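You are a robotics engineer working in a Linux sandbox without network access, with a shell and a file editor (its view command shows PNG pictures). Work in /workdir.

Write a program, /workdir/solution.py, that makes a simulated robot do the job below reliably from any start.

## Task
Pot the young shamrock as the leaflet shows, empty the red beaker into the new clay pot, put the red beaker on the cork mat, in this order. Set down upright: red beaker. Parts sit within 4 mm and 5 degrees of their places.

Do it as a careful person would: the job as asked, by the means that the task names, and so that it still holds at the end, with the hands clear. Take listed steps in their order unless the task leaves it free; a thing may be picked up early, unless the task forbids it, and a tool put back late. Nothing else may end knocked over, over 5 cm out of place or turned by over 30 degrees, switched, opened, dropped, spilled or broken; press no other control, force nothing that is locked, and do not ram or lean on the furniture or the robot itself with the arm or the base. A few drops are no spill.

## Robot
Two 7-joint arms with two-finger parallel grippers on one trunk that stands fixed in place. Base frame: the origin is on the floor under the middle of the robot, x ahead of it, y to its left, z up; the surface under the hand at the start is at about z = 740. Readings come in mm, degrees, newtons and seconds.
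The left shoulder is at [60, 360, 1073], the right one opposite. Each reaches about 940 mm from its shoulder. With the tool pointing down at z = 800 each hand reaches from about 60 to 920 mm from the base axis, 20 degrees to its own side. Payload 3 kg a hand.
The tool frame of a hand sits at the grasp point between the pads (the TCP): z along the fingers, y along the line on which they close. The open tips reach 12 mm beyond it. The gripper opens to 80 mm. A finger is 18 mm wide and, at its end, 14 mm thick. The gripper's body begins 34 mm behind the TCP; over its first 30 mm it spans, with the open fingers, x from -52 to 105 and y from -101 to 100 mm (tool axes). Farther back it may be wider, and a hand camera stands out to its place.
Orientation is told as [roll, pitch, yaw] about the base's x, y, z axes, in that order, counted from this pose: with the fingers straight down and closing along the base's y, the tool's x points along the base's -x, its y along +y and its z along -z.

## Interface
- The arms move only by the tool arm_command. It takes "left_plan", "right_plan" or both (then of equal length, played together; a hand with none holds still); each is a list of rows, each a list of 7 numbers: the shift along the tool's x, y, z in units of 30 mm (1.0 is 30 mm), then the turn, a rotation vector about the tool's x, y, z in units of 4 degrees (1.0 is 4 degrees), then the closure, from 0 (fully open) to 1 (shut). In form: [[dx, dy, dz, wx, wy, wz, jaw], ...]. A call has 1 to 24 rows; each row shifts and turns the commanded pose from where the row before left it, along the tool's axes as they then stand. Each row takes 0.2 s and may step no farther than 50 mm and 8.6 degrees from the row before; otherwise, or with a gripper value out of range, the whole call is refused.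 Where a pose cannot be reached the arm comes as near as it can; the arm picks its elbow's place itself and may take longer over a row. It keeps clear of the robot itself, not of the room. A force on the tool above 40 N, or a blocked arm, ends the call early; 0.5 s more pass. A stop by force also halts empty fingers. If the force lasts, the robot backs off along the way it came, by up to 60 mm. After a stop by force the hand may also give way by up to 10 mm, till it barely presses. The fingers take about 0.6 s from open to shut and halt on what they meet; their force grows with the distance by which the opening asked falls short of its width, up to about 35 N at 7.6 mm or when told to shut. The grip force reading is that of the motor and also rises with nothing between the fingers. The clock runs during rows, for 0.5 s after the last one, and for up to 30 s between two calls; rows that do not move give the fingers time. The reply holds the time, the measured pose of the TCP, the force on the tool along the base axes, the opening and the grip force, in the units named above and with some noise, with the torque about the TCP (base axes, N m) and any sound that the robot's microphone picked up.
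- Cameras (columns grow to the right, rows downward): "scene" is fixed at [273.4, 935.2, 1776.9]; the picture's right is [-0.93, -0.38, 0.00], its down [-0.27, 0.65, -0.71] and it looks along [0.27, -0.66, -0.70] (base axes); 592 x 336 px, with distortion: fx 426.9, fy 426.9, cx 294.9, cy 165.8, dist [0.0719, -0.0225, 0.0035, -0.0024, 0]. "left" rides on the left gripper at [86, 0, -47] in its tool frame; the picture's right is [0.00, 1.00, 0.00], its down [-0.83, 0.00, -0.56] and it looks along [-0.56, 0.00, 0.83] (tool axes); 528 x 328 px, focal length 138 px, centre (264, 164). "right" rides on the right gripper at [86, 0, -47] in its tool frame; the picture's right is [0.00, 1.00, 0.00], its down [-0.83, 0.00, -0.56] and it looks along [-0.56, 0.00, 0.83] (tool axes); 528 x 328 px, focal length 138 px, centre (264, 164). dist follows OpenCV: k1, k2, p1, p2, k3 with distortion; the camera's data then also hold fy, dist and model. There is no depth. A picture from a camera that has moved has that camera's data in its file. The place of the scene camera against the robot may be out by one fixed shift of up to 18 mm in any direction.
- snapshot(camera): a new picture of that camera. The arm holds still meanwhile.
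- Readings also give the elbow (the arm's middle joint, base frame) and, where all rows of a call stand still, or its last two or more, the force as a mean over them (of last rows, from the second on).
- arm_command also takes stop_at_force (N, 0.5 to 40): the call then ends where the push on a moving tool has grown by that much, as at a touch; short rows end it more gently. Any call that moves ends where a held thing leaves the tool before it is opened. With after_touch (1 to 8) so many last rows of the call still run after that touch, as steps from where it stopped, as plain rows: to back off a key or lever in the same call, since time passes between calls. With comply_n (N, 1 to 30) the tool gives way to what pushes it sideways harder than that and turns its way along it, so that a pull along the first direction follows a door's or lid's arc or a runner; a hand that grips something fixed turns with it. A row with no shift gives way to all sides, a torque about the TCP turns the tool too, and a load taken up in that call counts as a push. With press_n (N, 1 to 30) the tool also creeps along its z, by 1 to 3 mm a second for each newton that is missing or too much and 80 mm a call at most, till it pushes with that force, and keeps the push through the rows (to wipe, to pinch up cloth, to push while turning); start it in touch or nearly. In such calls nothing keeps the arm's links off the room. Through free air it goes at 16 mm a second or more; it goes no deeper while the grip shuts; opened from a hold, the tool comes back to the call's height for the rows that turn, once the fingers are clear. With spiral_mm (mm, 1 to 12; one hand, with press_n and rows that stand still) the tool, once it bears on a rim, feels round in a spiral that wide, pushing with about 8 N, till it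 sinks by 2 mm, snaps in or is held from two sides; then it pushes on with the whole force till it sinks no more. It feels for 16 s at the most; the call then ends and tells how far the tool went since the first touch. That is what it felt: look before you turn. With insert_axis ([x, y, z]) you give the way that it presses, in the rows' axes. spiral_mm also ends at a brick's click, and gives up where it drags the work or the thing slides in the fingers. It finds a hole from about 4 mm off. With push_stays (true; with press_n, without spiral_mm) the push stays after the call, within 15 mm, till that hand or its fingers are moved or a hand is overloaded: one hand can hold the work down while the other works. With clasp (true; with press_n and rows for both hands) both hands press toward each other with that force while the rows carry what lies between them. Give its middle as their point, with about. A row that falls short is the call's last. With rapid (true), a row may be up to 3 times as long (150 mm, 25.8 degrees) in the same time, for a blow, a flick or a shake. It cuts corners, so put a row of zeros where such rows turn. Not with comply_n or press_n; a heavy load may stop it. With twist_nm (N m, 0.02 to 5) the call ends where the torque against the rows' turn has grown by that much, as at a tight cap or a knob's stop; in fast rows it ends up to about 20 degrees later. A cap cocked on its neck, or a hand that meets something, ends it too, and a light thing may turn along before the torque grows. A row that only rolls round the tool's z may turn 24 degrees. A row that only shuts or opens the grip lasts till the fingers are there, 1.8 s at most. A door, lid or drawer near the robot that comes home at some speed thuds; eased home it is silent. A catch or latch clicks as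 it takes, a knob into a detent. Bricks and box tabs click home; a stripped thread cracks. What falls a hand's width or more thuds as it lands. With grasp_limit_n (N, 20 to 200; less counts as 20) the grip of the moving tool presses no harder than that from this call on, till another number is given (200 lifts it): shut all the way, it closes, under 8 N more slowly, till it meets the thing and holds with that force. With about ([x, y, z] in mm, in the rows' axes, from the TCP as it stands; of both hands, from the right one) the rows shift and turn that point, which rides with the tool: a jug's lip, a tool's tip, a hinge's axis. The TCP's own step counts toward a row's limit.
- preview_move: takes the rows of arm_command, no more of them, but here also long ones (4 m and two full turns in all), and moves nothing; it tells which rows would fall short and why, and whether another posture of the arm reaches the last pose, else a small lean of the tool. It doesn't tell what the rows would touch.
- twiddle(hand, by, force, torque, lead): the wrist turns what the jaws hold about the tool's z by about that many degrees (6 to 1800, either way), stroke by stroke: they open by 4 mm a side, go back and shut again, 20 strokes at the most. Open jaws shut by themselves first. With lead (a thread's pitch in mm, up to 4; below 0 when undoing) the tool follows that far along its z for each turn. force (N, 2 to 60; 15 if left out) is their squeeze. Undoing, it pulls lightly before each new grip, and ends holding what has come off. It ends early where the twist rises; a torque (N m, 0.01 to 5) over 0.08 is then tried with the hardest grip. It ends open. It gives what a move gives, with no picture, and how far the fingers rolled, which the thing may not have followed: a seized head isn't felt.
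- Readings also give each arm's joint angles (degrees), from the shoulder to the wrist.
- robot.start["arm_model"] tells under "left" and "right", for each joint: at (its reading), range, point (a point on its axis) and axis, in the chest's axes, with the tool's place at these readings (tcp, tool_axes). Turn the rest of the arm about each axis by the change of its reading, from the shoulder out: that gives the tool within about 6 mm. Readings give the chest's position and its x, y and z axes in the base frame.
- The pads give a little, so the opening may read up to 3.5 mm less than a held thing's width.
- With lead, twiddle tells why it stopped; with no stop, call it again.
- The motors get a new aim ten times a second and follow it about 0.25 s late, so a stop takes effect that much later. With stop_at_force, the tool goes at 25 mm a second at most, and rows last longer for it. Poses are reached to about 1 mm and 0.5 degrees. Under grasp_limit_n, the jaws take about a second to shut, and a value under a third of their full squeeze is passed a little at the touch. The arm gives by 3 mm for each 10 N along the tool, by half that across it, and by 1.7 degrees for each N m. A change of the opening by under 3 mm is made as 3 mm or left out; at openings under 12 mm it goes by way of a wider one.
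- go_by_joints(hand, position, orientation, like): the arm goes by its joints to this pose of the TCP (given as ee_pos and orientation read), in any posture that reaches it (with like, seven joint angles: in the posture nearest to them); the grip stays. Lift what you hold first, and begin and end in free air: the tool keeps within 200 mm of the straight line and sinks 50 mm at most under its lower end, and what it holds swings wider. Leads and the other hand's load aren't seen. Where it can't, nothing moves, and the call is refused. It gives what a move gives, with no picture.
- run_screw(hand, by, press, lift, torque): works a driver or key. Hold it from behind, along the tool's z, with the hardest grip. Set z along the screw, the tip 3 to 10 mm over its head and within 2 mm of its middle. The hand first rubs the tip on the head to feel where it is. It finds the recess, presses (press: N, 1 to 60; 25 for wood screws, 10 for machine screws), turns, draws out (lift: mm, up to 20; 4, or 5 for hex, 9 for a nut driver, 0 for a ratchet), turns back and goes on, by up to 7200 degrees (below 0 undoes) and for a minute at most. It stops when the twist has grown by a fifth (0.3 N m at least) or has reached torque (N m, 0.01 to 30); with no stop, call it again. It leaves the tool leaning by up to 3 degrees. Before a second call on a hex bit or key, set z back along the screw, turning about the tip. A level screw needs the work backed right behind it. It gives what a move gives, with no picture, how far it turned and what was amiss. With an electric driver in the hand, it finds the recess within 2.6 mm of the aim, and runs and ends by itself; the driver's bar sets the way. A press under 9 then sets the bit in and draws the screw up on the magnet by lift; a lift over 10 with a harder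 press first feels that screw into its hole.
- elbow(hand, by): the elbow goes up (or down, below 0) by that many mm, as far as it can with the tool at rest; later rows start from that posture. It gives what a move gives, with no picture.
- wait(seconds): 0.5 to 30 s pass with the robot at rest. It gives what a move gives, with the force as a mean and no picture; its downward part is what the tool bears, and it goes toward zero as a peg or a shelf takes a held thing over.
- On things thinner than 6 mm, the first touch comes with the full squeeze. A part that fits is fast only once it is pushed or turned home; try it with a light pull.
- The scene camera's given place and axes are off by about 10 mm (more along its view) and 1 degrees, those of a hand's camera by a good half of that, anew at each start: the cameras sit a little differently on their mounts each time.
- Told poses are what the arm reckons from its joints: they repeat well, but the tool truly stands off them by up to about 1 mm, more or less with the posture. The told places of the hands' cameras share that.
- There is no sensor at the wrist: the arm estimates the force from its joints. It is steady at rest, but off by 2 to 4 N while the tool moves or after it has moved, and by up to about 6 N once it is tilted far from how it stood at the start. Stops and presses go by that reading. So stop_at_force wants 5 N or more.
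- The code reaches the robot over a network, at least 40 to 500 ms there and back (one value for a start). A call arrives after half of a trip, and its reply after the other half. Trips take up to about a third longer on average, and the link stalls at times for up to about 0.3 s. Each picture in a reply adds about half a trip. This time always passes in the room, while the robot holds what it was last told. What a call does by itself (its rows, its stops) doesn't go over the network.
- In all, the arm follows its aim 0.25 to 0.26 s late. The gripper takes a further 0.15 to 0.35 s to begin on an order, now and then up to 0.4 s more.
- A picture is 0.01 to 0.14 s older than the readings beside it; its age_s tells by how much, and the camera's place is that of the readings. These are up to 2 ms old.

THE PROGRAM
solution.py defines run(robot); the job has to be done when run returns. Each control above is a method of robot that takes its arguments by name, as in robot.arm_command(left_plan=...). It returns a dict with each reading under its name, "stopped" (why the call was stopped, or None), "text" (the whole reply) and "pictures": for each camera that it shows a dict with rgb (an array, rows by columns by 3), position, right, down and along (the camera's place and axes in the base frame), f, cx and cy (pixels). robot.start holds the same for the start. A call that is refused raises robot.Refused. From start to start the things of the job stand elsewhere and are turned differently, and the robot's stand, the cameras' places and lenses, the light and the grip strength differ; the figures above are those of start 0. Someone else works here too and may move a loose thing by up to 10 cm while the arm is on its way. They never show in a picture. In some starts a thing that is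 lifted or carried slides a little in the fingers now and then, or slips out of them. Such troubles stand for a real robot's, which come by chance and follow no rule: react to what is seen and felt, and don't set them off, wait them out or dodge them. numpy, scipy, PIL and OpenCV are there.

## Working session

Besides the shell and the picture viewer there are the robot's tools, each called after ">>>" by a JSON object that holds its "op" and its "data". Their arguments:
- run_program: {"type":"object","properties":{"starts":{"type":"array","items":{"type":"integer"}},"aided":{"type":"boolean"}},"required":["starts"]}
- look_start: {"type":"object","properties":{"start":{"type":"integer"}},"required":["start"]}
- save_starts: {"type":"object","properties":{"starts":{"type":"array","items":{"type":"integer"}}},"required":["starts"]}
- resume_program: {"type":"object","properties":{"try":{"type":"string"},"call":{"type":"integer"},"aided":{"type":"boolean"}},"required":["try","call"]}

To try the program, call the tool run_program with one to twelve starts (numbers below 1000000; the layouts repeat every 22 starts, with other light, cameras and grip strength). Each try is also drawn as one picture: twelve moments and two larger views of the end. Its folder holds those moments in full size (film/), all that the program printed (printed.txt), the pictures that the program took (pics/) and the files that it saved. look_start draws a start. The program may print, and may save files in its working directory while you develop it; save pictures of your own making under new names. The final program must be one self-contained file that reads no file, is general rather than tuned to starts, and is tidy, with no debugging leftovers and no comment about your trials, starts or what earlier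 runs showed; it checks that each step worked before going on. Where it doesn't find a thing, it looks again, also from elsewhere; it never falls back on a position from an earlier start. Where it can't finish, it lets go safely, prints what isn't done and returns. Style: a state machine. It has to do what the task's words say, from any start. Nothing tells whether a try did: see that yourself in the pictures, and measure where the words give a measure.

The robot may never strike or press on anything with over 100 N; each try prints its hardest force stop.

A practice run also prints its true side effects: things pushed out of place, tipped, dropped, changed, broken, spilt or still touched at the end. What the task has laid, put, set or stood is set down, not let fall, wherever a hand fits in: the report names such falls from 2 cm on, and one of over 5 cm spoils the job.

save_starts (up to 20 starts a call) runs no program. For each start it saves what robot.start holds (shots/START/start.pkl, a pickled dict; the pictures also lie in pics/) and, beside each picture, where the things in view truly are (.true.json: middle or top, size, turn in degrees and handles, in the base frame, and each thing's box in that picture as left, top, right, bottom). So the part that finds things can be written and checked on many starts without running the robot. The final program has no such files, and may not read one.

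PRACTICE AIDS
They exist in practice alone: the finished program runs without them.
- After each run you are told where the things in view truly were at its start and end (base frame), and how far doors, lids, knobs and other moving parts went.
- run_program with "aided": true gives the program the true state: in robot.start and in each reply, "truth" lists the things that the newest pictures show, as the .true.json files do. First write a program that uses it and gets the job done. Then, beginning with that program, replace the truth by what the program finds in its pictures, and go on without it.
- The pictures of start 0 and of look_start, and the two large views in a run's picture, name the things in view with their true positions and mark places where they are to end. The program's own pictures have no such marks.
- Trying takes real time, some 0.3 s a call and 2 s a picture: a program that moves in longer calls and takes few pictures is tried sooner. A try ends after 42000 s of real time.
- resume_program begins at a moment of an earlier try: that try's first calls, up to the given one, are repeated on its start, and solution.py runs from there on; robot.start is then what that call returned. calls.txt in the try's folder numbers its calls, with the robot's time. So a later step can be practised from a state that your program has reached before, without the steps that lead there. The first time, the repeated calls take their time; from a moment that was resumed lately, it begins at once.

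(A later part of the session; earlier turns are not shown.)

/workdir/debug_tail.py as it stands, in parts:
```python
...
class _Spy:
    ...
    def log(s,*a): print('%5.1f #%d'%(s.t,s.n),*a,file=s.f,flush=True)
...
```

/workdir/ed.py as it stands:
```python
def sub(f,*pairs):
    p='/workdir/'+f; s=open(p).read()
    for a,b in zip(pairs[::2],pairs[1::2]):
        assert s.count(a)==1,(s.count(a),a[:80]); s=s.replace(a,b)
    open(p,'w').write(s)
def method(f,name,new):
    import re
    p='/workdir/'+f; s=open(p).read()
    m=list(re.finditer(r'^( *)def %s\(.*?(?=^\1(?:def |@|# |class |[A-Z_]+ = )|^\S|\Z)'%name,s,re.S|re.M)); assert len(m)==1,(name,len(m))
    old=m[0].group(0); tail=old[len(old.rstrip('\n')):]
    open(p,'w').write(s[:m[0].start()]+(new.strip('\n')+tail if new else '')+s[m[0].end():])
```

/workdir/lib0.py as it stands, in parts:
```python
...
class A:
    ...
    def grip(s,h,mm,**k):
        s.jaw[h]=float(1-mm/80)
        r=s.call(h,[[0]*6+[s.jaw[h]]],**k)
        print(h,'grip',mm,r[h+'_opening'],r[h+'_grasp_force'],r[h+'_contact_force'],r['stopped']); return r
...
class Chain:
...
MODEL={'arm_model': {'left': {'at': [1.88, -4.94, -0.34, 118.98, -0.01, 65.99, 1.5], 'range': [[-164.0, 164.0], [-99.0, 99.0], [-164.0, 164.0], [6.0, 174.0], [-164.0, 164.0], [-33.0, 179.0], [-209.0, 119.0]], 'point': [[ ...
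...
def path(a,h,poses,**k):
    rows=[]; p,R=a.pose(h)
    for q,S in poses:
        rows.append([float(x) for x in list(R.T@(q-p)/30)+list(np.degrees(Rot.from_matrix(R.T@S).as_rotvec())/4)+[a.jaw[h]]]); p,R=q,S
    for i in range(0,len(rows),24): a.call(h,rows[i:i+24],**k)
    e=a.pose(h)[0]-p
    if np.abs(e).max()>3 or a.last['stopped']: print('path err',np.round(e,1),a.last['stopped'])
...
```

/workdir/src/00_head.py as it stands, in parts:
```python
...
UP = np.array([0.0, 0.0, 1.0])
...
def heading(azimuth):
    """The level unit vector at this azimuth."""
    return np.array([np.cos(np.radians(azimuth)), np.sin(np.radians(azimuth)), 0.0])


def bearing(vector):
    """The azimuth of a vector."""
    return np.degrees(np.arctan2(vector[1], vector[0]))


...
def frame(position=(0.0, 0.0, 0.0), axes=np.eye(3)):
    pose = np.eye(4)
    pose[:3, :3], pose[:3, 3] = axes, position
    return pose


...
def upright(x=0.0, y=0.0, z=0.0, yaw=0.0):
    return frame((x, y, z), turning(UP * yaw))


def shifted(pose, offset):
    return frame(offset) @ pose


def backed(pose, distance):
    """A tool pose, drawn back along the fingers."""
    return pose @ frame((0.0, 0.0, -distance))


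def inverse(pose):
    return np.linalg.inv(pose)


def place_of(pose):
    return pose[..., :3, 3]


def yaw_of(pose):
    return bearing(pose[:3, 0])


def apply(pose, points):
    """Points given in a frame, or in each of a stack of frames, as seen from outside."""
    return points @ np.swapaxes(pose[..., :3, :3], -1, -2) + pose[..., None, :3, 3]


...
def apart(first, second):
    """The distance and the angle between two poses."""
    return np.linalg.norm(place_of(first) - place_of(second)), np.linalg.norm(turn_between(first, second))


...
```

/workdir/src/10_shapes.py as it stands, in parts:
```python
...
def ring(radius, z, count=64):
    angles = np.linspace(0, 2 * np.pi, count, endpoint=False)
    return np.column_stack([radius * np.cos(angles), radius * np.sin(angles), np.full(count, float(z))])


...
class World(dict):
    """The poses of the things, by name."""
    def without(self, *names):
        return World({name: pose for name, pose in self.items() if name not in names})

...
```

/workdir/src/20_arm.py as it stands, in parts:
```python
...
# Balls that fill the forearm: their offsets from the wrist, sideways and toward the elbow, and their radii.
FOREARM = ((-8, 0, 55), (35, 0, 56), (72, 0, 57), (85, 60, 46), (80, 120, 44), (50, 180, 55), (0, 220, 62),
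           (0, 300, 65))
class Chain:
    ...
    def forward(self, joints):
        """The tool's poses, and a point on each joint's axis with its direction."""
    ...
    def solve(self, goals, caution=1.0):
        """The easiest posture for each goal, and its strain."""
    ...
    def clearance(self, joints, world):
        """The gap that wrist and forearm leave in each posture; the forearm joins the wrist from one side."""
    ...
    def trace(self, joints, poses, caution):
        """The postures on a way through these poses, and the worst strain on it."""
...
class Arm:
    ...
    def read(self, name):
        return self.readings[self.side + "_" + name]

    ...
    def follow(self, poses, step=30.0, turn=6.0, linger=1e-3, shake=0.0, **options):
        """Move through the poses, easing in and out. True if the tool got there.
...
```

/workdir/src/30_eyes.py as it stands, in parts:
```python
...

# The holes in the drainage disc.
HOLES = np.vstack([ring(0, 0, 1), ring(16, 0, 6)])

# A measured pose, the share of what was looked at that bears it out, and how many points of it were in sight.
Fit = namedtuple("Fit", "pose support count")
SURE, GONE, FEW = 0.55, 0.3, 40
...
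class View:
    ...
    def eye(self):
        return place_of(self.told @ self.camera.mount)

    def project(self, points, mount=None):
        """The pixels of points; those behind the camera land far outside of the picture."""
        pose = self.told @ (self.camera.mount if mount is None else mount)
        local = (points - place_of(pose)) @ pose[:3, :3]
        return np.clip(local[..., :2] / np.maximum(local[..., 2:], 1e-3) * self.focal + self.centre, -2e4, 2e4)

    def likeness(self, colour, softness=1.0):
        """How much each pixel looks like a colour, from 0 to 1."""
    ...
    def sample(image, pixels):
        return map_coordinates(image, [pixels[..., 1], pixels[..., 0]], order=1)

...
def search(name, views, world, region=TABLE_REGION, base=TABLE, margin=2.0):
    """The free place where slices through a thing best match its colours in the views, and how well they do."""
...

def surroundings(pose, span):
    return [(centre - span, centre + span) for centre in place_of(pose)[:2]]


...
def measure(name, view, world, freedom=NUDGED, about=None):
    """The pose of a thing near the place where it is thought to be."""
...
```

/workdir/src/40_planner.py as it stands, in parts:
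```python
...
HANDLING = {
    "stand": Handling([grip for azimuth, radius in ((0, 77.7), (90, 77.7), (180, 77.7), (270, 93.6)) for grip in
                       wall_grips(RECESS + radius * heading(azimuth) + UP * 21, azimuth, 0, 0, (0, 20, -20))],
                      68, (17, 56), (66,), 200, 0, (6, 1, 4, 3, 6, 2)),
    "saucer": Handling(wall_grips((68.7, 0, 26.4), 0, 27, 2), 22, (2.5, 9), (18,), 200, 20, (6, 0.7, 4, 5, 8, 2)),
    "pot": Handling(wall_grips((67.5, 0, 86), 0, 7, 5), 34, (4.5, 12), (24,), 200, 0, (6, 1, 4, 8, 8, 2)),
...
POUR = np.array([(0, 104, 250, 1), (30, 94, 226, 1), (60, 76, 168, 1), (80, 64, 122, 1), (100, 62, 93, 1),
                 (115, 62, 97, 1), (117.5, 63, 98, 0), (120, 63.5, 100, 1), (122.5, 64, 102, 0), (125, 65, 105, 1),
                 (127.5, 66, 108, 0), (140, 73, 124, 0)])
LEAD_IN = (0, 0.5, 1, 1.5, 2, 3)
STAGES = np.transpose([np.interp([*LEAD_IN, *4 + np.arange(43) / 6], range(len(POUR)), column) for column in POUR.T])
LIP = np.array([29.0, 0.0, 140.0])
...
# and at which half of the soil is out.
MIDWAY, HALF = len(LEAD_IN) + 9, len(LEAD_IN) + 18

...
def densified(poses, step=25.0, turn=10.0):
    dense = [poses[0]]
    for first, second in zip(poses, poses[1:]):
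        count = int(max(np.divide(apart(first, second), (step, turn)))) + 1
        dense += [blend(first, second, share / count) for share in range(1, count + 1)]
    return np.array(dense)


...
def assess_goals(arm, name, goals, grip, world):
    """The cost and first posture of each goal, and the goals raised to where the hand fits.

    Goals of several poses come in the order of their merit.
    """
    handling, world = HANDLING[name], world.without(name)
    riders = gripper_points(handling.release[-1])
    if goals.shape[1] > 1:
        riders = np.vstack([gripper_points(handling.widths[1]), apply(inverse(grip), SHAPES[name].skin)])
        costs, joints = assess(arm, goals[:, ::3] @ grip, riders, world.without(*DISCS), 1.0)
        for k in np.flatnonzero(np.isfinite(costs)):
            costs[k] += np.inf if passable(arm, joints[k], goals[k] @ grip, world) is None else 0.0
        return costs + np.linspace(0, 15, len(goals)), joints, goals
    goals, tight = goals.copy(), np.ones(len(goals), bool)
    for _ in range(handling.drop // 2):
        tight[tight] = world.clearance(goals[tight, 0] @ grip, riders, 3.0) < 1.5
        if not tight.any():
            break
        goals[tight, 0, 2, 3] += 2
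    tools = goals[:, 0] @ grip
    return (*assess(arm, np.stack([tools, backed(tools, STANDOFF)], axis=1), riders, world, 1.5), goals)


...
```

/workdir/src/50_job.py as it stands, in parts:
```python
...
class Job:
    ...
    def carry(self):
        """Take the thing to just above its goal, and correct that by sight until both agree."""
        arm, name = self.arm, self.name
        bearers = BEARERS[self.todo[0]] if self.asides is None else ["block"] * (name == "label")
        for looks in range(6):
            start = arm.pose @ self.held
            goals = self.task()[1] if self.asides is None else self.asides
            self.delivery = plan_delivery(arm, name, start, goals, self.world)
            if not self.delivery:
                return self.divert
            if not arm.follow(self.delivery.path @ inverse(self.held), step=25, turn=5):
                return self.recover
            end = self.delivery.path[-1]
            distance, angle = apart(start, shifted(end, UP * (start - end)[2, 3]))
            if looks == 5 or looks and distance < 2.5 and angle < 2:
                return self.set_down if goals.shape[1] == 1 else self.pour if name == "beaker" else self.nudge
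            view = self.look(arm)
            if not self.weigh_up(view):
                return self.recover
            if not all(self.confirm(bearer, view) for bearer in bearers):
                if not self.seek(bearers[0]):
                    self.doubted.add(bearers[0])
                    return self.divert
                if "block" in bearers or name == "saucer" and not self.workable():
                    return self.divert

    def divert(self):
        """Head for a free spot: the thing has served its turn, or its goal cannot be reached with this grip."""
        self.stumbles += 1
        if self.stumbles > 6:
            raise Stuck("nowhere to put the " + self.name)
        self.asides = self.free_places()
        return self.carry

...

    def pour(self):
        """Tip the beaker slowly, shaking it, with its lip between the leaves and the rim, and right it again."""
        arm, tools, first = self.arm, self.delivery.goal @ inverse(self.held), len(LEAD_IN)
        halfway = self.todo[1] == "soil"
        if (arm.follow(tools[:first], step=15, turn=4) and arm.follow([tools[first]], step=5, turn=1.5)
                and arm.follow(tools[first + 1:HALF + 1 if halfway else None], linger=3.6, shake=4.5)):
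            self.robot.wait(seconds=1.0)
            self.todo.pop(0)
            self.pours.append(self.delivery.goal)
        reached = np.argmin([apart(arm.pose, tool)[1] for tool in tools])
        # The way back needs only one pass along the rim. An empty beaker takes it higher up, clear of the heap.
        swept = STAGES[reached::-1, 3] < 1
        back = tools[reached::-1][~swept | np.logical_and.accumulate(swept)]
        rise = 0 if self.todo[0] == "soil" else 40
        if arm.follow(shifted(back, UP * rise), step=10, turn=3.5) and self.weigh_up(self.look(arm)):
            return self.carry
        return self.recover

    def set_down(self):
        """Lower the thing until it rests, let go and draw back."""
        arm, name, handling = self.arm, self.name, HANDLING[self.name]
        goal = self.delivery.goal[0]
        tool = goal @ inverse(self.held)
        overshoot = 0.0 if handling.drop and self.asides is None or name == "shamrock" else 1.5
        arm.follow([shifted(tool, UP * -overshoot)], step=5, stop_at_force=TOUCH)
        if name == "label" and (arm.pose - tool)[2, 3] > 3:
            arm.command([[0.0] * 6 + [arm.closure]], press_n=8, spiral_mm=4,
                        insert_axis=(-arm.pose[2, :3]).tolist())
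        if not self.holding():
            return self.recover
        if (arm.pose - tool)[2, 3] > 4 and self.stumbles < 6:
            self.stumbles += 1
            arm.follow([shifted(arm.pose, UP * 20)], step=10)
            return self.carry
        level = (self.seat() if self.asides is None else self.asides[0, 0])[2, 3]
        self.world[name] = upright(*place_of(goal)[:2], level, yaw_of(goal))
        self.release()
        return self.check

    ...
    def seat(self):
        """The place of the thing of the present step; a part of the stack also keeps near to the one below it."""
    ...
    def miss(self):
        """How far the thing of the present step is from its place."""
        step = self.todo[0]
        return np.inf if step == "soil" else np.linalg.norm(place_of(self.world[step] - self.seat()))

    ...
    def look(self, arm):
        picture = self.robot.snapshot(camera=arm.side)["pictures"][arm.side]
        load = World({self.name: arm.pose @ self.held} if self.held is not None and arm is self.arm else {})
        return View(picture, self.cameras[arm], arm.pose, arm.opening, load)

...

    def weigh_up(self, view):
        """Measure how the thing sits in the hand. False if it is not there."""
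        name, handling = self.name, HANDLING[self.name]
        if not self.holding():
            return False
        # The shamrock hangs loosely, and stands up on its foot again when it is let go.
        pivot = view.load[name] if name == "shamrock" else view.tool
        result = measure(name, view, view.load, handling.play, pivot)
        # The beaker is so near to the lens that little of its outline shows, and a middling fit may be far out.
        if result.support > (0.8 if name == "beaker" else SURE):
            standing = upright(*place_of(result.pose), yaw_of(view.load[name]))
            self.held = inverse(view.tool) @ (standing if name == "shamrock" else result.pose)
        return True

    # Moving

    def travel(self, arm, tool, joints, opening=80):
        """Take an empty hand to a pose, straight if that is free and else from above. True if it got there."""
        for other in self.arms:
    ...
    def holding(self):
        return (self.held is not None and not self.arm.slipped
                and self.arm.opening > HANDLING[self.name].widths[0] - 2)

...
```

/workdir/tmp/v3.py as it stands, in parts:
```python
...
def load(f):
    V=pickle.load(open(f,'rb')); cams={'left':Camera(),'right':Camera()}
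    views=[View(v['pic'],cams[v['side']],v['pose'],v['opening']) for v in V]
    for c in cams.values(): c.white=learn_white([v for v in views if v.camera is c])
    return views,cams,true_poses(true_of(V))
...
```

```bash
cd /workdir; python3 - <<'E'
import re,glob
for f in sorted(glob.glob('runs/*/log.txt')):
    r=f.split('/')[1]
    if int(r[:3])<68: continue
    L=open(f).read().split('\n'); on=False; buf=[]; out=[]
    for l in L:
        m=re.search(r'choose == ([a-z ]+): ([a-z ]+?) (left|right) grip(\d+)',l)
        if m:
            on=m.group(2)=='label'
            if on: out.append('|%s g%s%s'%(m.group(1)[:3],m.group(4),m.group(3)[0]))
        if on:
            if 'STOP' in l: out.append('STOP')
            if 'felt' in l or 'spiral' in l: out.append('SP')
            if 'weigh_up' in l: w=re.findall(r'e\(([^)]*)\)',l)[-1]
            if 'confirm' in l and 'stand' in l: s=re.findall(r'e\(([^)]*)\)',l)[-1]
            if 'set_down' in l and 'STOP' in out[-2:]: out.append('[w %s; s %s] %s'%(w,s,l.split('set_down')[1][:50]))
    if out: print(r,' '.join(out))
E
grep -A22 "choose == label" runs/109_start321/log.txt | cut -c1-220;  grep -A14 "choose == label" runs/108_start309/log.txt | cut -c1-220
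```

```text
068_start14 |lab g3r STOP STOP [w 2.1,1.2,-1.0 y0 t0/1; s 0.3,-0.2,0.1 y0]  -> check goal z747 TRUEMISS (1.0,0.9) z747 tilt0 
068_start15 |lab g0l STOP STOP [w -0.1,-0.6,1.3 y0 t1/1; s 1.0,-1.6,0.1 y0]  -> check goal z747 TRUEMISS (0.8,0.5) z747 tilt0 
068_start16 |lab g4r
068_start17 |lab g0l
068_start18 |lab g4r STOP STOP [w 1.4,-0.7,-1.1 y-0 t2/0; s 0.9,0.0,0.1 y0]  -> check goal z747 TRUEMISS (0.5,0.5) z747 tilt0 
068_start19 |lab g4r
068_start20 |lab g4l STOP STOP [w -1.6,-1.0,-0.5 y-0; s -0.1,-0.8,0.1 y-0]  -> check goal z747 TRUEMISS (-0.3,0.3) z747 tilt0
068_start21 |lab g0l
081_start0 |lab g0l
081_start1 |lab g0l
081_start2 |lab g0r STOP [w 0.8,-3.0,0.5 y-0 t1/1; s 1.9,-2.3,0.1 y-1]  -> check goal z747 TRUEMISS (0.3,-0.2) z747 tilt0
081_start3 |lab g0l
081_start4 |lab g0l
081_start5 |lab g0l
085_start10 |lab g0l
085_start11 |lab g0l
085_start6 |lab g0l
085_start7 |lab g0l STOP [w 0.9,0.4,-1.4 y0 t1/0; s -0.3,0.2,0.1 y0]  -> check goal z747 TRUEMISS (0.9,-0.1) z747 tilt0
085_start9 |lab g4r
087_start10 |lab g0l STOP [w -0.0,-1.1,0.2 y-0; s 0.8,-0.1,0.1 y-0]  -> check goal z747 TRUEMISS (-1.8,-0.7) z747 tilt
087_start12 |lab g4r
087_start13 |lab g4r
087_start14 |lab g3r STOP STOP [w 2.0,-0.0,-1.2 y1 t0/1; s 0.0,-0.4,0.1 y0]  -> check goal z747 TRUEMISS (-0.1,0.0) z747 tilt0
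087_start15 |lab g0l
087_start8 |lab g0l
095_start220 |lab g0l
095_start221 |lab g0l
095_start223 |lab g0l
095_start236 |lab g4r
095_start239 |lab g4r
095_start241 |lab g0l |lab g0l STOP [w -0.4,0.2,0.5 y0; s -1.3,-0.4,0.1 y0]  -> check goal z747 TRUEMISS (0.5,-0.5) z747 tilt0
106_start0 |coi g8r
106_start2 |dra g5l STOP [w 0.2,-0.9,1.1 y0; s 1.2,-0.7,0.1 y-0]  -> check goal z747 TRUEMISS (-175.8,1.3) z747 til
106_start6 |dra g8r
106_start7 |dra g5l STOP
108_start308 |coi g8r |lab g0l STOP [w -0.8,0.3,0.5 y0 t1/0; s -0.4,-0.8,0.1 y-0]  -> check goal z747 TRUEMISS (0.3,0.7) z747 tilt0 
108_start309 |lab g0l STOP [w 0.4,-0.9,-1.3 y-0 t1/1; s -0.8,-0.9,0.1 y-0]  -> check goal z747 TRUEMISS (-0.3,-0.2) z747 tilt
108_start310 |coi g3l |lab g0r
108_start311 |lab g0l
108_start314 |dra g7r |coi g8r |lab g1l
108_start315 |lab g3l
109_start312 |coi g8r |lab g0l STOP [w -0.0,-1.3,-0.4 y-1 t0/1; s -1.1,0.4,0.1 y0]  -> check goal z747 TRUEMISS (0.2,-0.2) z747 tilt0
109_start313 |lab g0l STOP [w 0.5,1.1,0.9 y1 t0/1; s 0.6,1.3,0.1 y-0]  -> check goal z747 TRUEMISS (-0.9,0.4) z747 tilt0
109_start316 |coi g0l |lab g0l STOP [w -0.7,-0.8,-0.1 y-1; s -0.6,-0.6,0.1 y-0]  -> check goal z747 TRUEMISS (1.1,-0.5) z747 tilt0
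109_start317 |dra g7r |lab g4r
109_start318 |lab g0l
109_start319 |dra g8r STOP [w -0.6,0.1,0.3 y0 t1/1; s 0.5,-0.7,0.1 y-0]  -> check goal z747 TRUEMISS (55.8,-97.0) z747 til |lab g0l
109_start320 |lab g4r
109_start321 |lab g4r STOP STOP [w 0.5,-0.4,-2.1 y0 t1/2; s 0.6,0.1,0.1 y0]  -> check goal z747 TRUEMISS (12.2,-14.7) z761 til
337.3 #194 choose == label: label right grip4 cost10  (0s cpu)
348.3 #199 confirm v59 label True s0.99/94 e(-0.1,-0.4,-0.3 y0) 
349.9 #201 confirm v60 label True s0.98/113 e(-0.1,-0.2,-0.3 y0) 
351.6 #203 confirm v61 label True s0.99/134 e(0.4,-0.3,-0.3 y0) 
355.9 #207 weigh_up v62 True o55.2 priore(0.2,-0.5,-0.3 y0) s0.92/120 e(0.7,-0.6,-1.0 y0 t2/0) 
355.9 #207 grasp open 55.2 -> carry intool [-0.2 -0.  -0.2] 
358.5 #209 weigh_up v63 True o55.2 priore(0.5,-0.4,-1.5 y0 t0/2) s0.95/119 e(0.5,-0.4,-2.1 y0 t1/2) 
358.5 #209 confirm v63 stand True s1.00/166 e(0.6,0.1,0.1 y0) 
362.6 #211    STOP arm_command stopped in row 13 (right hand): the force on the tool changed by as much as was asked; the
377.6 #212    STOP arm_command stopped in row 1 (right hand): it sank and bears again, or is held from two sides; the com
378.8 #213    MOVED label [709.0, -193.0, 771.0] [-3. -7. -8.] yaw -9.0 tilt 90 arm_command tcp [11.  2. 20.] -> [11.  2. 20.]
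380.7 #214 REL labe g4 o55.2 t39 11.3 -5.3 2.3 > 15.4 -11.7 -5.7
380.7 #214 set_down -> check goal z747 TRUEMISS (12.2,-14.7) z761 tilt90 
387.8 #219 confirm v64 stand True s0.87/152 e(0.8,0.4,0.1 y0) 
387.8 #219 examine v64 label False s0.54/52 e(3.8,0.5,5.7 y4 t0/90) 
391.3 #223 find v66 label False 0.56 s0.42/91 e(-6.1,-1.3,5.7 y1 t0/90) 
391.3 #223 find v66 label False 0.55 s0.30/89 e(0.1,-14.0,5.7 y55 t0/90) 
428.1 #247 find v76 label False 0.45 s0.20/374 e(-4.8,-10.0,5.7 y28 t0/90) 
428.1 #247 seek v76 label False e(13.4,14.3,5.7 y8 t0/90) 
431.7 #249 END todo ['label', 'soil', 'soil', 'beaker'] [] sauc (0.4,-0.9) z746 tilt0 pot (0.5,0.1) z752 tilt0 drai (0.7,1.1) z759 tilt0 coir (-0.5,0.3) z771 tilt0 sham (0.4,-0.9) z784 tilt0 labe (12.2,-14.7) z761 tilt90
323.4 #168 choose == label: label left grip0 cost5  (0s cpu)
333.8 #172 confirm v53 label True s1.00/98 e(-0.4,-0.6,-0.3 y1) 
336.0 #174 confirm v54 label True s1.00/115 e(-0.3,-0.6,-0.3 y1) 
338.8 #176 confirm v55 label True s1.00/80 e(-0.7,-0.3,-0.3 y1) 
343.9 #180 weigh_up v56 True o56.0 priore(-1.0,-0.7,-0.5 y-0) s0.93/112 e(-0.5,-0.7,-1.1 y-0 t1/0) 
343.9 #180 grasp open 56.0 -> carry intool [-0.9  0.5 -0.1] 
346.9 #182 weigh_up v57 True o56.0 priore(-0.2,-0.9,-0.9 y-0 t1/1) s0.96/112 e(0.4,-0.9,-1.3 y-0 t1/1) 
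346.9 #182 confirm v57 stand True s1.00/180 e(-0.8,-0.9,0.1 y-0) 
351.0 #184    STOP arm_command stopped in row 9 (left hand): the force on the tool changed by as much as was asked; the c
369.5 #185    MOVED stand [790.0, -69.0, 750.0] [-3.  0.  0.] yaw 0.0 tilt 0 arm_command tcp [-87.  10.  46.] -> [-90.  10.  35.]
369.5 #185    MOVED saucer [806.0, -72.0, 759.0] [-3.  0.  0.] yaw 0.0 tilt 0 arm_command tcp [-103.   13.   36.] -> [-106.   12.   26.]
369.5 #185    MOVED drainage disc [805.0, -73.0, 765.0] [-3.  0.  0.] yaw 0.0 tilt 0 arm_command tcp [-102.   14.   30.] -> [-105.   14.   20.]
373.3 #187 REL labe g0 o56.0 t0 2.3 -0.3 0.3 > 2.5 0.7 0.3
373.3 #187 set_down -> check goal z747 TRUEMISS (-0.3,-0.2) z747 tilt0 
381.0 #192 confirm v58 stand True s1.00/158 e(0.2,-0.7,0.1 y-0) 
```

```bash
cd /workdir; cat mkresume.py; cat ed.py; sed -n 190,196p runs/109_start321/calls.txt | cut -c1-150; grep -B6 "choose == label" runs/109_start321/log.txt | cut -c1-200; grep -n -iE "slot|label" runs/109_start321/printed.txt | head; python3 - <<'E'
import pickle
d=pickle.load(open('/workdir/runs/109_start321/v063.pkl','rb'))
for k in ('stand','label','block'): print(d['truth'][k])
E
```

```text
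# mkresume.py run view first_todo -> prints tail that restores the job's state
import sys,pickle,glob,lib0
run,i,first=sys.argv[1],int(sys.argv[2]),sys.argv[3]; cams={}
for k in range(1,i+1):
    d=pickle.load(open('/workdir/runs/%s/v%03d.pkl'%(run,k),'rb')); cams[d['side']]=(d['mount'],d['white'])
    if k==11: g=d['world']
for k in range(i+1,200):
    if all(c[1] is not None for c in cams.values()): break
    e=pickle.load(open('/workdir/runs/%s/v%03d.pkl'%(run,k),'rb'))
    if cams[e['side']][1] is None: cams[e['side']]=(e['mount'],e['white'])
st=dict(cams={k:(m.tolist(),w.tolist()) for k,(m,w) in cams.items()},world={k:p.tolist() for k,p in d['world'].items()},g={k:p.tolist() for k,p in g.items()},side=d['side'],truth=d['truth'])
print('STATE=%r\nFIRST=%r\nMODEL=%r'%(st,first,lib0.MODEL))
print('''
_J=Job.__init__
def _init(self,robot):
    robot.start.setdefault('arm_model',MODEL); robot.start.setdefault('chest position',[0,0,1072.9]); robot.start.setdefault('chest axes',np.eye(3).tolist())
    _J(self,robot); robot.T.update(STATE['truth'])
    if 'left_ee_pos' not in self.readings: self.readings.update(robot.wait(seconds=.5))
    for a in self.arms:
        self.cameras[a].mount,self.cameras[a].white=map(np.array,STATE['cams'][a.side])
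        if a.side==STATE['side']: self.arm=a
    self.world=World({k:np.array(p) for k,p in STATE['world'].items()}); self.todo=self.todo[self.todo.index(FIRST):]
    self.ground=cv2.convexHull(np.vstack([apply(np.array(p),SHAPES[n].skin)[:,:2] for n,p in STATE['g'].items()]).astype(np.float32))
    self.survey=lambda:self.choose
Job.__init__=_init
''')
def sub(f,*pairs):
    p='/workdir/'+f; s=open(p).read()
    for a,b in zip(pairs[::2],pairs[1::2]):
        assert s.count(a)==1,(s.count(a),a[:80]); s=s.replace(a,b)
    open(p,'w').write(s)
def method(f,name,new):
    import re
    p='/workdir/'+f; s=open(p).read()
    m=list(re.finditer(r'^( *)def %s\(.*?(?=^\1(?:def |@|# |class |[A-Z_]+ = )|^\S|\Z)'%name,s,re.S|re.M)); assert len(m)==1,(name,len(m))
    old=m[0].group(0); tail=old[len(old.rstrip('\n')):]
    open(p,'w').write(s[:m[0].start()]+(new.strip('\n')+tail if new else '')+s[m[0].end():])
190 331.8 s arm_command
191 334.0 s go_by_joints
192 335.0 s arm_command
193 337.3 s arm_command
194 337.3 s snapshot
195 338.8 s arm_command
196 342.6 s go_by_joints
321.6 #184 confirm v57 pot True s0.96/189 e(0.6,0.2,-0.8) 
330.1 #189 REL sham g0 o34.6 t1 0.5 1.1 1.0 > 1.2 0.4 0.0
330.1 #189 set_down -> check goal z784 TRUEMISS (0.4,-0.9) z784 tilt0 
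337.3 #194 confirm v58 stand True s1.00/154 e(1.1,0.5,0.1 y0) 
337.3 #194 examine v58 shamrock True 0.95 e(0.6,0.7,0.0 y1) 
337.3 #194 SEEN shamrock 0.7 seen (0.2,-1.3) TRUEMISS (0.4,-0.9) z784 tilt0 yaw -81
337.3 #194 choose == label: label right grip4 cost10  (0s cpu)
1:Stopped: cannot find the label
2:label: not done
{'name': 'wooden pot stand', 'centre': [805.0, -172.0, 750.0], 'size': [176.0, 208.0, 21.0], 'yaw': -81.0, 'tilt': 0, 'foot_top_z': [740.0, 761.0]}
{'name': 'yellow name label', 'centre': [719.0, -185.0, 825.0], 'size': [56.0, 4.0, 44.0], 'yaw': -81.0, 'tilt': 2, 'foot_top_z': [803.0, 847.0]}
{'name': 'little label block', 'centre': [606.0, -288.0, 750.0], 'size': [68.0, 50.0, 21.0], 'yaw': -100.0, 'tilt': 0, 'foot_top_z': [740.0, 761.0]}
```

```bash
cd /workdir; for r in runs/10[89]_start*; do grep -A25 "choose == saucer: saucer" $r/log.txt | grep -m1 set_down | cut -c1-100; done; grep -B3 -A25 "choose == beaker" runs/109_start317/log.txt | cut -c1-200 | head -50; grep -E "MOVED|REL bea|set_down" runs/109_start317/log.txt | tail -8 | cut -c1-220
```

```text
102.1 #60 set_down -> check goal z760 TRUEMISS (0.8,1.2) z746 tilt0 
123.8 #63 set_down -> check goal z760 TRUEMISS (1.0,0.2) z746 tilt0 
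 91.1 #44 set_down -> check goal z760 TRUEMISS (1.0,0.0) z746 tilt0 
 90.2 #44 set_down -> check goal z760 TRUEMISS (-0.7,0.0) z746 tilt0 
117.3 #64 set_down -> check goal z760 TRUEMISS (-0.2,-1.0) z746 tilt0 
160.2 #80 set_down -> check goal z762 TRUEMISS (0.5,-2.0) z746 tilt0 
101.7 #51 set_down -> check goal z760 TRUEMISS (-1.7,0.6) z746 tilt0 
149.6 #68 set_down -> check goal z762 TRUEMISS (0.4,1.5) z746 tilt0 
107.5 #51 set_down -> check goal z762 TRUEMISS (0.5,-1.0) z746 tilt0 
 93.5 #44 set_down -> check goal z760 TRUEMISS (0.4,0.0) z746 tilt0 
105.0 #52 set_down -> check goal z760 TRUEMISS (0.2,-0.2) z746 tilt0 
112.8 #63 set_down -> check goal z760 TRUEMISS (-2.3,-0.4) z746 tilt0 
134.7 #64 set_down -> check goal z762 TRUEMISS (-2.3,0.4) z746 tilt0 
 93.1 #52 set_down -> check goal z760 TRUEMISS (0.4,-0.9) z746 tilt0 
348.1 #188 set_down -> check goal z747 TRUEMISS (-1.0,0.4) z747 tilt0 
498.2 #237    MOVED shamrock [607.0, 25.0, 807.0] [1. 3. 0.] yaw 2.0 tilt 0 arm_command tcp [-124.    3.  104.] -> [ -52. -111.  107.]
503.7 #238    MOVED shamrock [608.0, 28.0, 807.0] [3. 3. 0.] yaw 0.0 tilt 0 arm_command tcp [ -53. -114.  107.] -> [-122.    0.  113.]
558.0 #253    MOVED beaker [609.0, -381.0, 832.0] [  3.   6. -15.] yaw 0.0 tilt 1 arm_command tcp [  4.   8. -35.] -> [  4.   8. -35.]
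562.5 #256    MOVED label [604.0, -78.0, 769.0] [2. 3. 1.] yaw 0.0 tilt 13 arm_command tcp [  10. -295.   28.] -> [  31. -257.   34.]
562.5 #256 REL beak g0 o51.9 t4 5.2 0.0 17.1 > -1.9 -0.7 1.1
562.5 #256 set_down -> check goal z745 TRUEMISS (-2.7,0.8) z746 tilt0 
565.6 #257    MOVED label [606.0, -75.0, 770.0] [-2. -3. -1.] yaw 0.0 tilt 0 arm_command tcp [  29. -260.   33.] -> [  30. -258.  317.]
```

```bash
cd /workdir; cat > /tmp/c1.py <<'E'
import sys; sys.path.insert(0,'/workdir')
from show import *
import lib0
d=pickle.load(open('runs/109_start317/v071.pkl','rb'))
ch=Chain(lib0.MODEL[d['side']],[0,0,1072.9],np.eye(3)); W=World(d['world']).without('beaker')
print(d['side'],np.degrees(d['joints']).round(),place_of(d['tool']),place_of(W['label']))
t=d['tool'].copy(); t[2,3]=797
for b in (0,15,30,45):
    way=densified([d['tool'],t,backed(t,b+.01)]); P,s=ch.trace(d['joints'],way,.3)
    print(b,place_of(way[-1]).round(),np.degrees(P[-1]).round(),ch.clearance(P[-1:],World(label=W['label'])),ch.clearance(P[-1:],W), np.degrees(ch.solve(way[-1:],.3)[0]).round())
    poses, points, axes = ch.forward(P[-1:]); wrist=points[0,5]; aside=axes[0,5]; back=axes[0,4]*np.sign(axes[0,4]@(points[0,3]-wrist))
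    top=apply(W['label'],np.array([[-28,0,44.],[28,0,44]])); print('   label top: aside,back,third',((top-wrist)@np.column_stack([aside,back,np.cross(aside,back)])).round().tolist(),' in tool',apply(inverse(way[-1]),top).round().tolist())
E
python3 /tmp/c1.py
```

```text
  File "/tmp/c1.py", line 5, in <module>
    ch=Chain(lib0.MODEL[d['side']],[0,0,1072.9],np.eye(3)); W=World(d['world']).without('beaker')
             ~~~~~~~~~~^^^^^^^^^^^
KeyError: 'right'
```

```bash
cd /workdir; python3 -c "
import lib0; print(type(lib0.MODEL), list(lib0.MODEL)[:5])"; grep -n "def arms_of" -A6 /tmp/pl.py
```

```text
<class 'dict'> ['arm_model', 'chest position', 'chest axes']
34:def arms_of(n):
35-    rd=start(n); return [Arm(None,s,rd) for s in ('left','right')]
36-def ground_of(W): return cv2.convexHull(np.vstack([apply(p,SHAPES[k].skin) for k,p in W.items()])[:,:2].astype(np.float32))
```

```bash
cd /workdir; sed -i "s/lib0.MODEL\[d/lib0.MODEL['arm_model'][d/" /tmp/c1.py; python3 /tmp/c1.py; sed -n 250,258p runs/109_start317/calls.txt
```

```text
right [ 27.  61. -14.  78. -42. 110. -35.] [ 611.7 -373.2  839.4] [603.72902932 -78.31704588 747.        ]
0 [ 612. -373.  797.] [ 18.  66.  -2.  73. -49. 114. -30.] [14.94622077] [14.94622077] [[ 18.  66.  -2.  73. -49. 114. -30.]]
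   label top: aside,back,third [[160.0, -31.0, 25.0], [117.0, -66.0, 37.0]]  in tool [[-21.0, 173.0, -242.0], [-23.0, 123.0, -267.0]]
15 [ 619. -360.  798.] [ 19.  68.  -2.  69. -49. 115. -32.] [15.95676762] [15.95676762] [[ 19.  68.  -2.  69. -49. 115. -32.]]
   label top: aside,back,third [[158.0, -22.0, 12.0], [116.0, -58.0, 22.0]]  in tool [[-21.0, 173.0, -227.0], [-23.0, 123.0, -252.0]]
30 [ 626. -347.  799.] [ 20.  71.  -1.  64. -49. 118. -33.] [9.12923137] [9.12923137] [[ 20.  71.  -2.  64. -49. 117. -33.]]
   label top: aside,back,third [[157.0, -13.0, -1.0], [116.0, -50.0, 7.0]]  in tool [[-21.0, 173.0, -212.0], [-23.0, 123.0, -237.0]]
45 [ 633. -334.  800.] [ 21.  73.  -1.  59. -49. 120. -34.] [1.20630268] [1.20630268] [[ 21.  73.  -2.  59. -49. 120. -34.]]
   label top: aside,back,third [[154.0, -2.0, -12.0], [114.0, -40.0, -6.0]]  in tool [[-21.0, 173.0, -197.0], [-23.0, 123.0, -222.0]]
250 552.7 s snapshot
251 554.1 s arm_command
252 556.7 s arm_command
253 558.0 s arm_command
254 559.2 s arm_command
255 560.5 s arm_command
256 562.5 s arm_command
257 565.6 s arm_command
258 567.5 s go_by_joints
```

```bash
cd /workdir; cp -r src tmp/bak109; python3 - <<'E'
import sys; sys.path.insert(0,'/workdir')
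from ed import *
sub('src/20_arm.py','(72, 0, 57)','(80, 0, 59)')
sub('src/30_eyes.py','''def surroundings(pose, span):''','''def fit_brim(view):
    """The held beaker's pose from how far up its far wall the red reaches: the lens is too near to see more."""
    pose, heights = view.load["beaker"], np.arange(115.0, 165.0, 0.25)
    away = bearing(view.tool[:3, 2] @ pose[:3, :3])
    wall = np.array([28.5 * heading(away + aside) for aside in range(-20, 21, 4)])[:, None] + heights[:, None] * UP
    red = view.sample(view.likeness("beaker"), view.project(apply(pose, wall)))
    slide = np.median(heights[np.cumsum(red - 0.5, axis=1).argmax(axis=1)]) - BRIM
    return Fit(pose @ frame(UP * slide * (abs(slide) > 2)), np.mean(red[:, :20] > 0.5), len(wall))


def surroundings(pose, span):''',
'''# The holes in the drainage disc.
HOLES = np.vstack([ring(0, 0, 1), ring(16, 0, 6)])
''','''# The holes in the drainage disc, and the height at which the beaker's brim shows from just above it.
HOLES = np.vstack([ring(0, 0, 1), ring(16, 0, 6)])
BRIM = 140.6
''')
sub('src/40_planner.py','''    for _ in range(handling.drop // 2):
''','''    # A thing that has slid upward in the jaws may have to drop that much farther.
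    slide = max(0.0, min(each.tool[2, 3] for each in handling.grips) - grip[2, 3])
    for _ in range(int(handling.drop + slide) // 2):
''')
method('src/50_job.py','weigh_up','''
    def weigh_up(self, view):
        """Measure how the thing sits in the hand. False if it is not there."""
        name, handling = self.name, HANDLING[self.name]
        if not self.holding():
            return False
        # The shamrock hangs loosely, and stands up on its foot again when it is let go.
        pivot = view.load[name] if name == "shamrock" else view.tool
        result = fit_brim(view) if name == "beaker" else measure(name, view, view.load, handling.play, pivot)
        if result.support > SURE:
            standing = upright(*place_of(result.pose), yaw_of(view.load[name]))
            self.held = inverse(view.tool) @ (standing if name == "shamrock" else result.pose)
        return True

    def slid(self):
        """Whether the thing has moved far from where it was gripped."""
        return apart(self.held, inverse(self.transfer.grip))[0] > 4
''')
method('src/50_job.py','pour','''
    def pour(self):
        """Tip the beaker slowly, shaking it, with its lip between the leaves and the rim, and right it again."""
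        arm, goal, first = self.arm, self.delivery.goal, len(LEAD_IN)
        tools = goal @ inverse(self.held)
        legs = tools[first + 1:HALF + 1 if self.todo[1] == "soil" else None].reshape(-1, LEG, 4, 4)
        if (arm.follow(tools[:first], step=15, turn=4) and arm.follow([tools[first]], step=5, turn=1.5)
                and all(self.weigh_up(self.look(arm)) and not self.slid() and arm.follow(leg, linger=3.6, shake=4.5)
                        for leg in legs)):
            self.robot.wait(seconds=0.5)
            self.todo.pop(0)
            self.pours.append(goal)
        reached = np.argmin([apart(arm.pose, tool)[1] for tool in tools])
        # The way back needs only one pass along the rim. An empty beaker takes it higher up, clear of the heap.
        swept = STAGES[reached::-1, 3] < 1
        back = shifted(goal[reached::-1][~swept | np.logical_and.accumulate(swept)], UP * 40 * ("soil" not in self.todo))
        if self.weigh_up(self.look(arm)) and arm.follow(back @ inverse(self.held), step=10, turn=3.5):
            return self.carry
        return self.recover
''')
sub('src/40_planner.py','''STAGES = np.transpose([np.interp([*LEAD_IN, *4 + np.arange(43) / 6], range(len(POUR)), column) for column in POUR.T])''',
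'''LEG = 6
STAGES = np.transpose([np.interp([*LEAD_IN, *4 + np.arange(7 * LEG + 1) / LEG], range(len(POUR)), column)
                       for column in POUR.T])''',
'len(LEAD_IN) + 9, len(LEAD_IN) + 18','len(LEAD_IN) + 3 * LEG // 2, len(LEAD_IN) + 3 * LEG')
sub('src/50_job.py','''        for looks in range(6):
            start = arm.pose @ self.held
''','''        for looks in range(6):
            if self.todo[0] == "soil" and self.asides is None and self.slid():
                return self.divert
            start = arm.pose @ self.held
''','''        """Head for a free spot: the thing has served its turn, or its goal cannot be reached with this grip."""''',
'''        """Head for a free spot: the thing has served its turn, or this grip will not do for its goal."""''',
'''        overshoot = 0.0 if handling.drop and self.asides is None or name == "shamrock" else 1.5
''','''        level = (self.seat() if self.asides is None else self.asides[0, 0])[2, 3]
        overshoot = 1.5 * (goal[2, 3] < level + 1 and name != "shamrock")
''','''        level = (self.seat() if self.asides is None else self.asides[0, 0])[2, 3]
        self.world[name] = upright''','''        self.world[name] = upright''',
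'''        arm, name, handling = self.arm, self.name, HANDLING[self.name]
        goal = self.delivery.goal[0]''','''        arm, name, goal = self.arm, self.name, self.delivery.goal[0]''')
E
cat > /tmp/x_l.py <<'E'
def HOOK(job,S):
    def set_down():
        arm=job.arm; goal=job.delivery.goal[0]; tool=goal@inverse(job.held); rng=np.random.default_rng(1)
        offs=[(x,y) for x in np.arange(-2.4,2.5,.8) for y in np.arange(-1.8,1.9,.6)]; rng.shuffle(offs)
        for o in offs:
            d=goal[:3,:3]@(*o,0.); t0=S.t
            arm.follow([shifted(tool,d+UP*18)],step=5); a=place_of(inverse(goal)@arm.pose@job.held)
            arm.follow([shifted(tool,d+UP*8)],step=1.5,stop_at_force=6); b=place_of(inverse(goal)@arm.pose@job.held); st=bool(job.readings['stopped']); f=arm.read('contact_force')
            S.log('PECK %.1f %.1f | %.1f %.1f | %.1f %.1f %.1f'%(*o,*a[:2],*b),st,f,S.T['label']['tilt'],S.T['stand']['centre'],S.miss('label'),'%.1fs'%(S.t-t0))
            arm.follow([shifted(arm.pose,UP*(18-b[2]))],step=5)
        job.weigh_up(job.look(arm))
        return None
    job.set_down=set_down
AFTER=False
E
python3 mkresume.py 109_start321 58 label > /tmp/t.py; cat /tmp/x_l.py >> /tmp/t.py; ./build.sh debug /tmp/t.py
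```

```text
1845 solution.py
```

>>> {"op": "resume_program", "data": {"try": "109_start321", "call": 194, "aided": true}}

```text
start 321: the program ran to its end; ended at 600 s after 166 calls; force stops 0; side effects: rp label is still touched; picture: runs/110_start321/film.png
truly, at the start (base frame, mm): wooden pot stand middle [805.0, -172.0, 750.0], turned -81.0 degrees; yellow name label middle [606.0, -288.0, 769.0], turned -100.0 degrees; glazed saucer middle [623.0, 104.0, 753.0], turned -31.0 degrees; new clay pot middle [827.0, 35.0, 783.0], turned -6.0 degrees; drainage disc middle [653.0, 277.0, 746.0], turned 17.0 degrees; coir disc middle [869.0, 288.0, 747.0], turned 35.0 degrees; young shamrock middle [762.0, -368.0, 763.0], turned -156.0 degrees; red beaker middle [850.0, -505.0, 810.0], turned 160.0 degrees; cork mat top [710.0, -528.0, 745.0], turned -115.0 degrees; fifth young leaf tuft middle [739.0, -353.0, 834.0], turned to 0.0 degrees (shut -45.0, open 60.0); first young leaf tuft middle [739.0, -386.0, 830.0], turned to 0.0 degrees (shut -45.0, open 60.0); little label block middle [606.0, -288.0, 750.0], turned -100.0 degrees; fourth young leaf tuft middle [768.0, -342.0, 836.0], turned to 0.0 degrees (shut -45.0, open 60.0); second young leaf tuft middle [773.0, -393.0, 834.0], turned to 0.0 degrees (shut -45.0, open 60.0); third young leaf tuft middle [787.0, -364.0, 838.0], turned to 0.0 degrees (shut -45.0, open 60.0); cork mat middle [710.0, -528.0, 743.0], turned -115.0 degrees
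truly, at the end (base frame, mm): wooden pot stand middle [805.0, -172.0, 750.0], turned -81.0 degrees; yellow name label middle [427.0, -480.0, 1096.0], turned -90.0 degrees; glazed saucer middle [820.0, -170.0, 759.0], turned -39.0 degrees; new clay pot middle [821.0, -170.0, 795.0], turned -28.0 degrees; drainage disc middle [822.0, -170.0, 765.0], turned -22.0 degrees; coir disc middle [821.0, -169.0, 777.0], turned -134.0 degrees; young shamrock middle [820.0, -170.0, 807.0], turned -143.0 degrees; red beaker middle [850.0, -505.0, 810.0], turned 160.0 degrees; cork mat top [710.0, -528.0, 745.0], turned -115.0 degrees
truly, parts that move: fifth young leaf tuft turns from -45 (shut) to 60 (open) degrees: 0 at the start, -39.8 to 0 on the way, -0.5 at the end; first young leaf tuft turns from -45 (shut) to 60 (open) degrees: 0 at the start, -2.3 to 2.4 on the way, -0.6 at the end; fourth young leaf tuft turns from -45 (shut) to 60 (open) degrees: 0 at the start, 0 to 0 on the way, 0 at the end; second young leaf tuft turns from -45 (shut) to 60 (open) degrees: 0 at the start, -18.7 to 0 on the way, -0.6 at the end; third young leaf tuft turns from -45 (shut) to 60 (open) degrees: 0 at the start, 0 to 0.1 on the way, 0 at the end
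label: not done
soil: not done
beaker: not done
```

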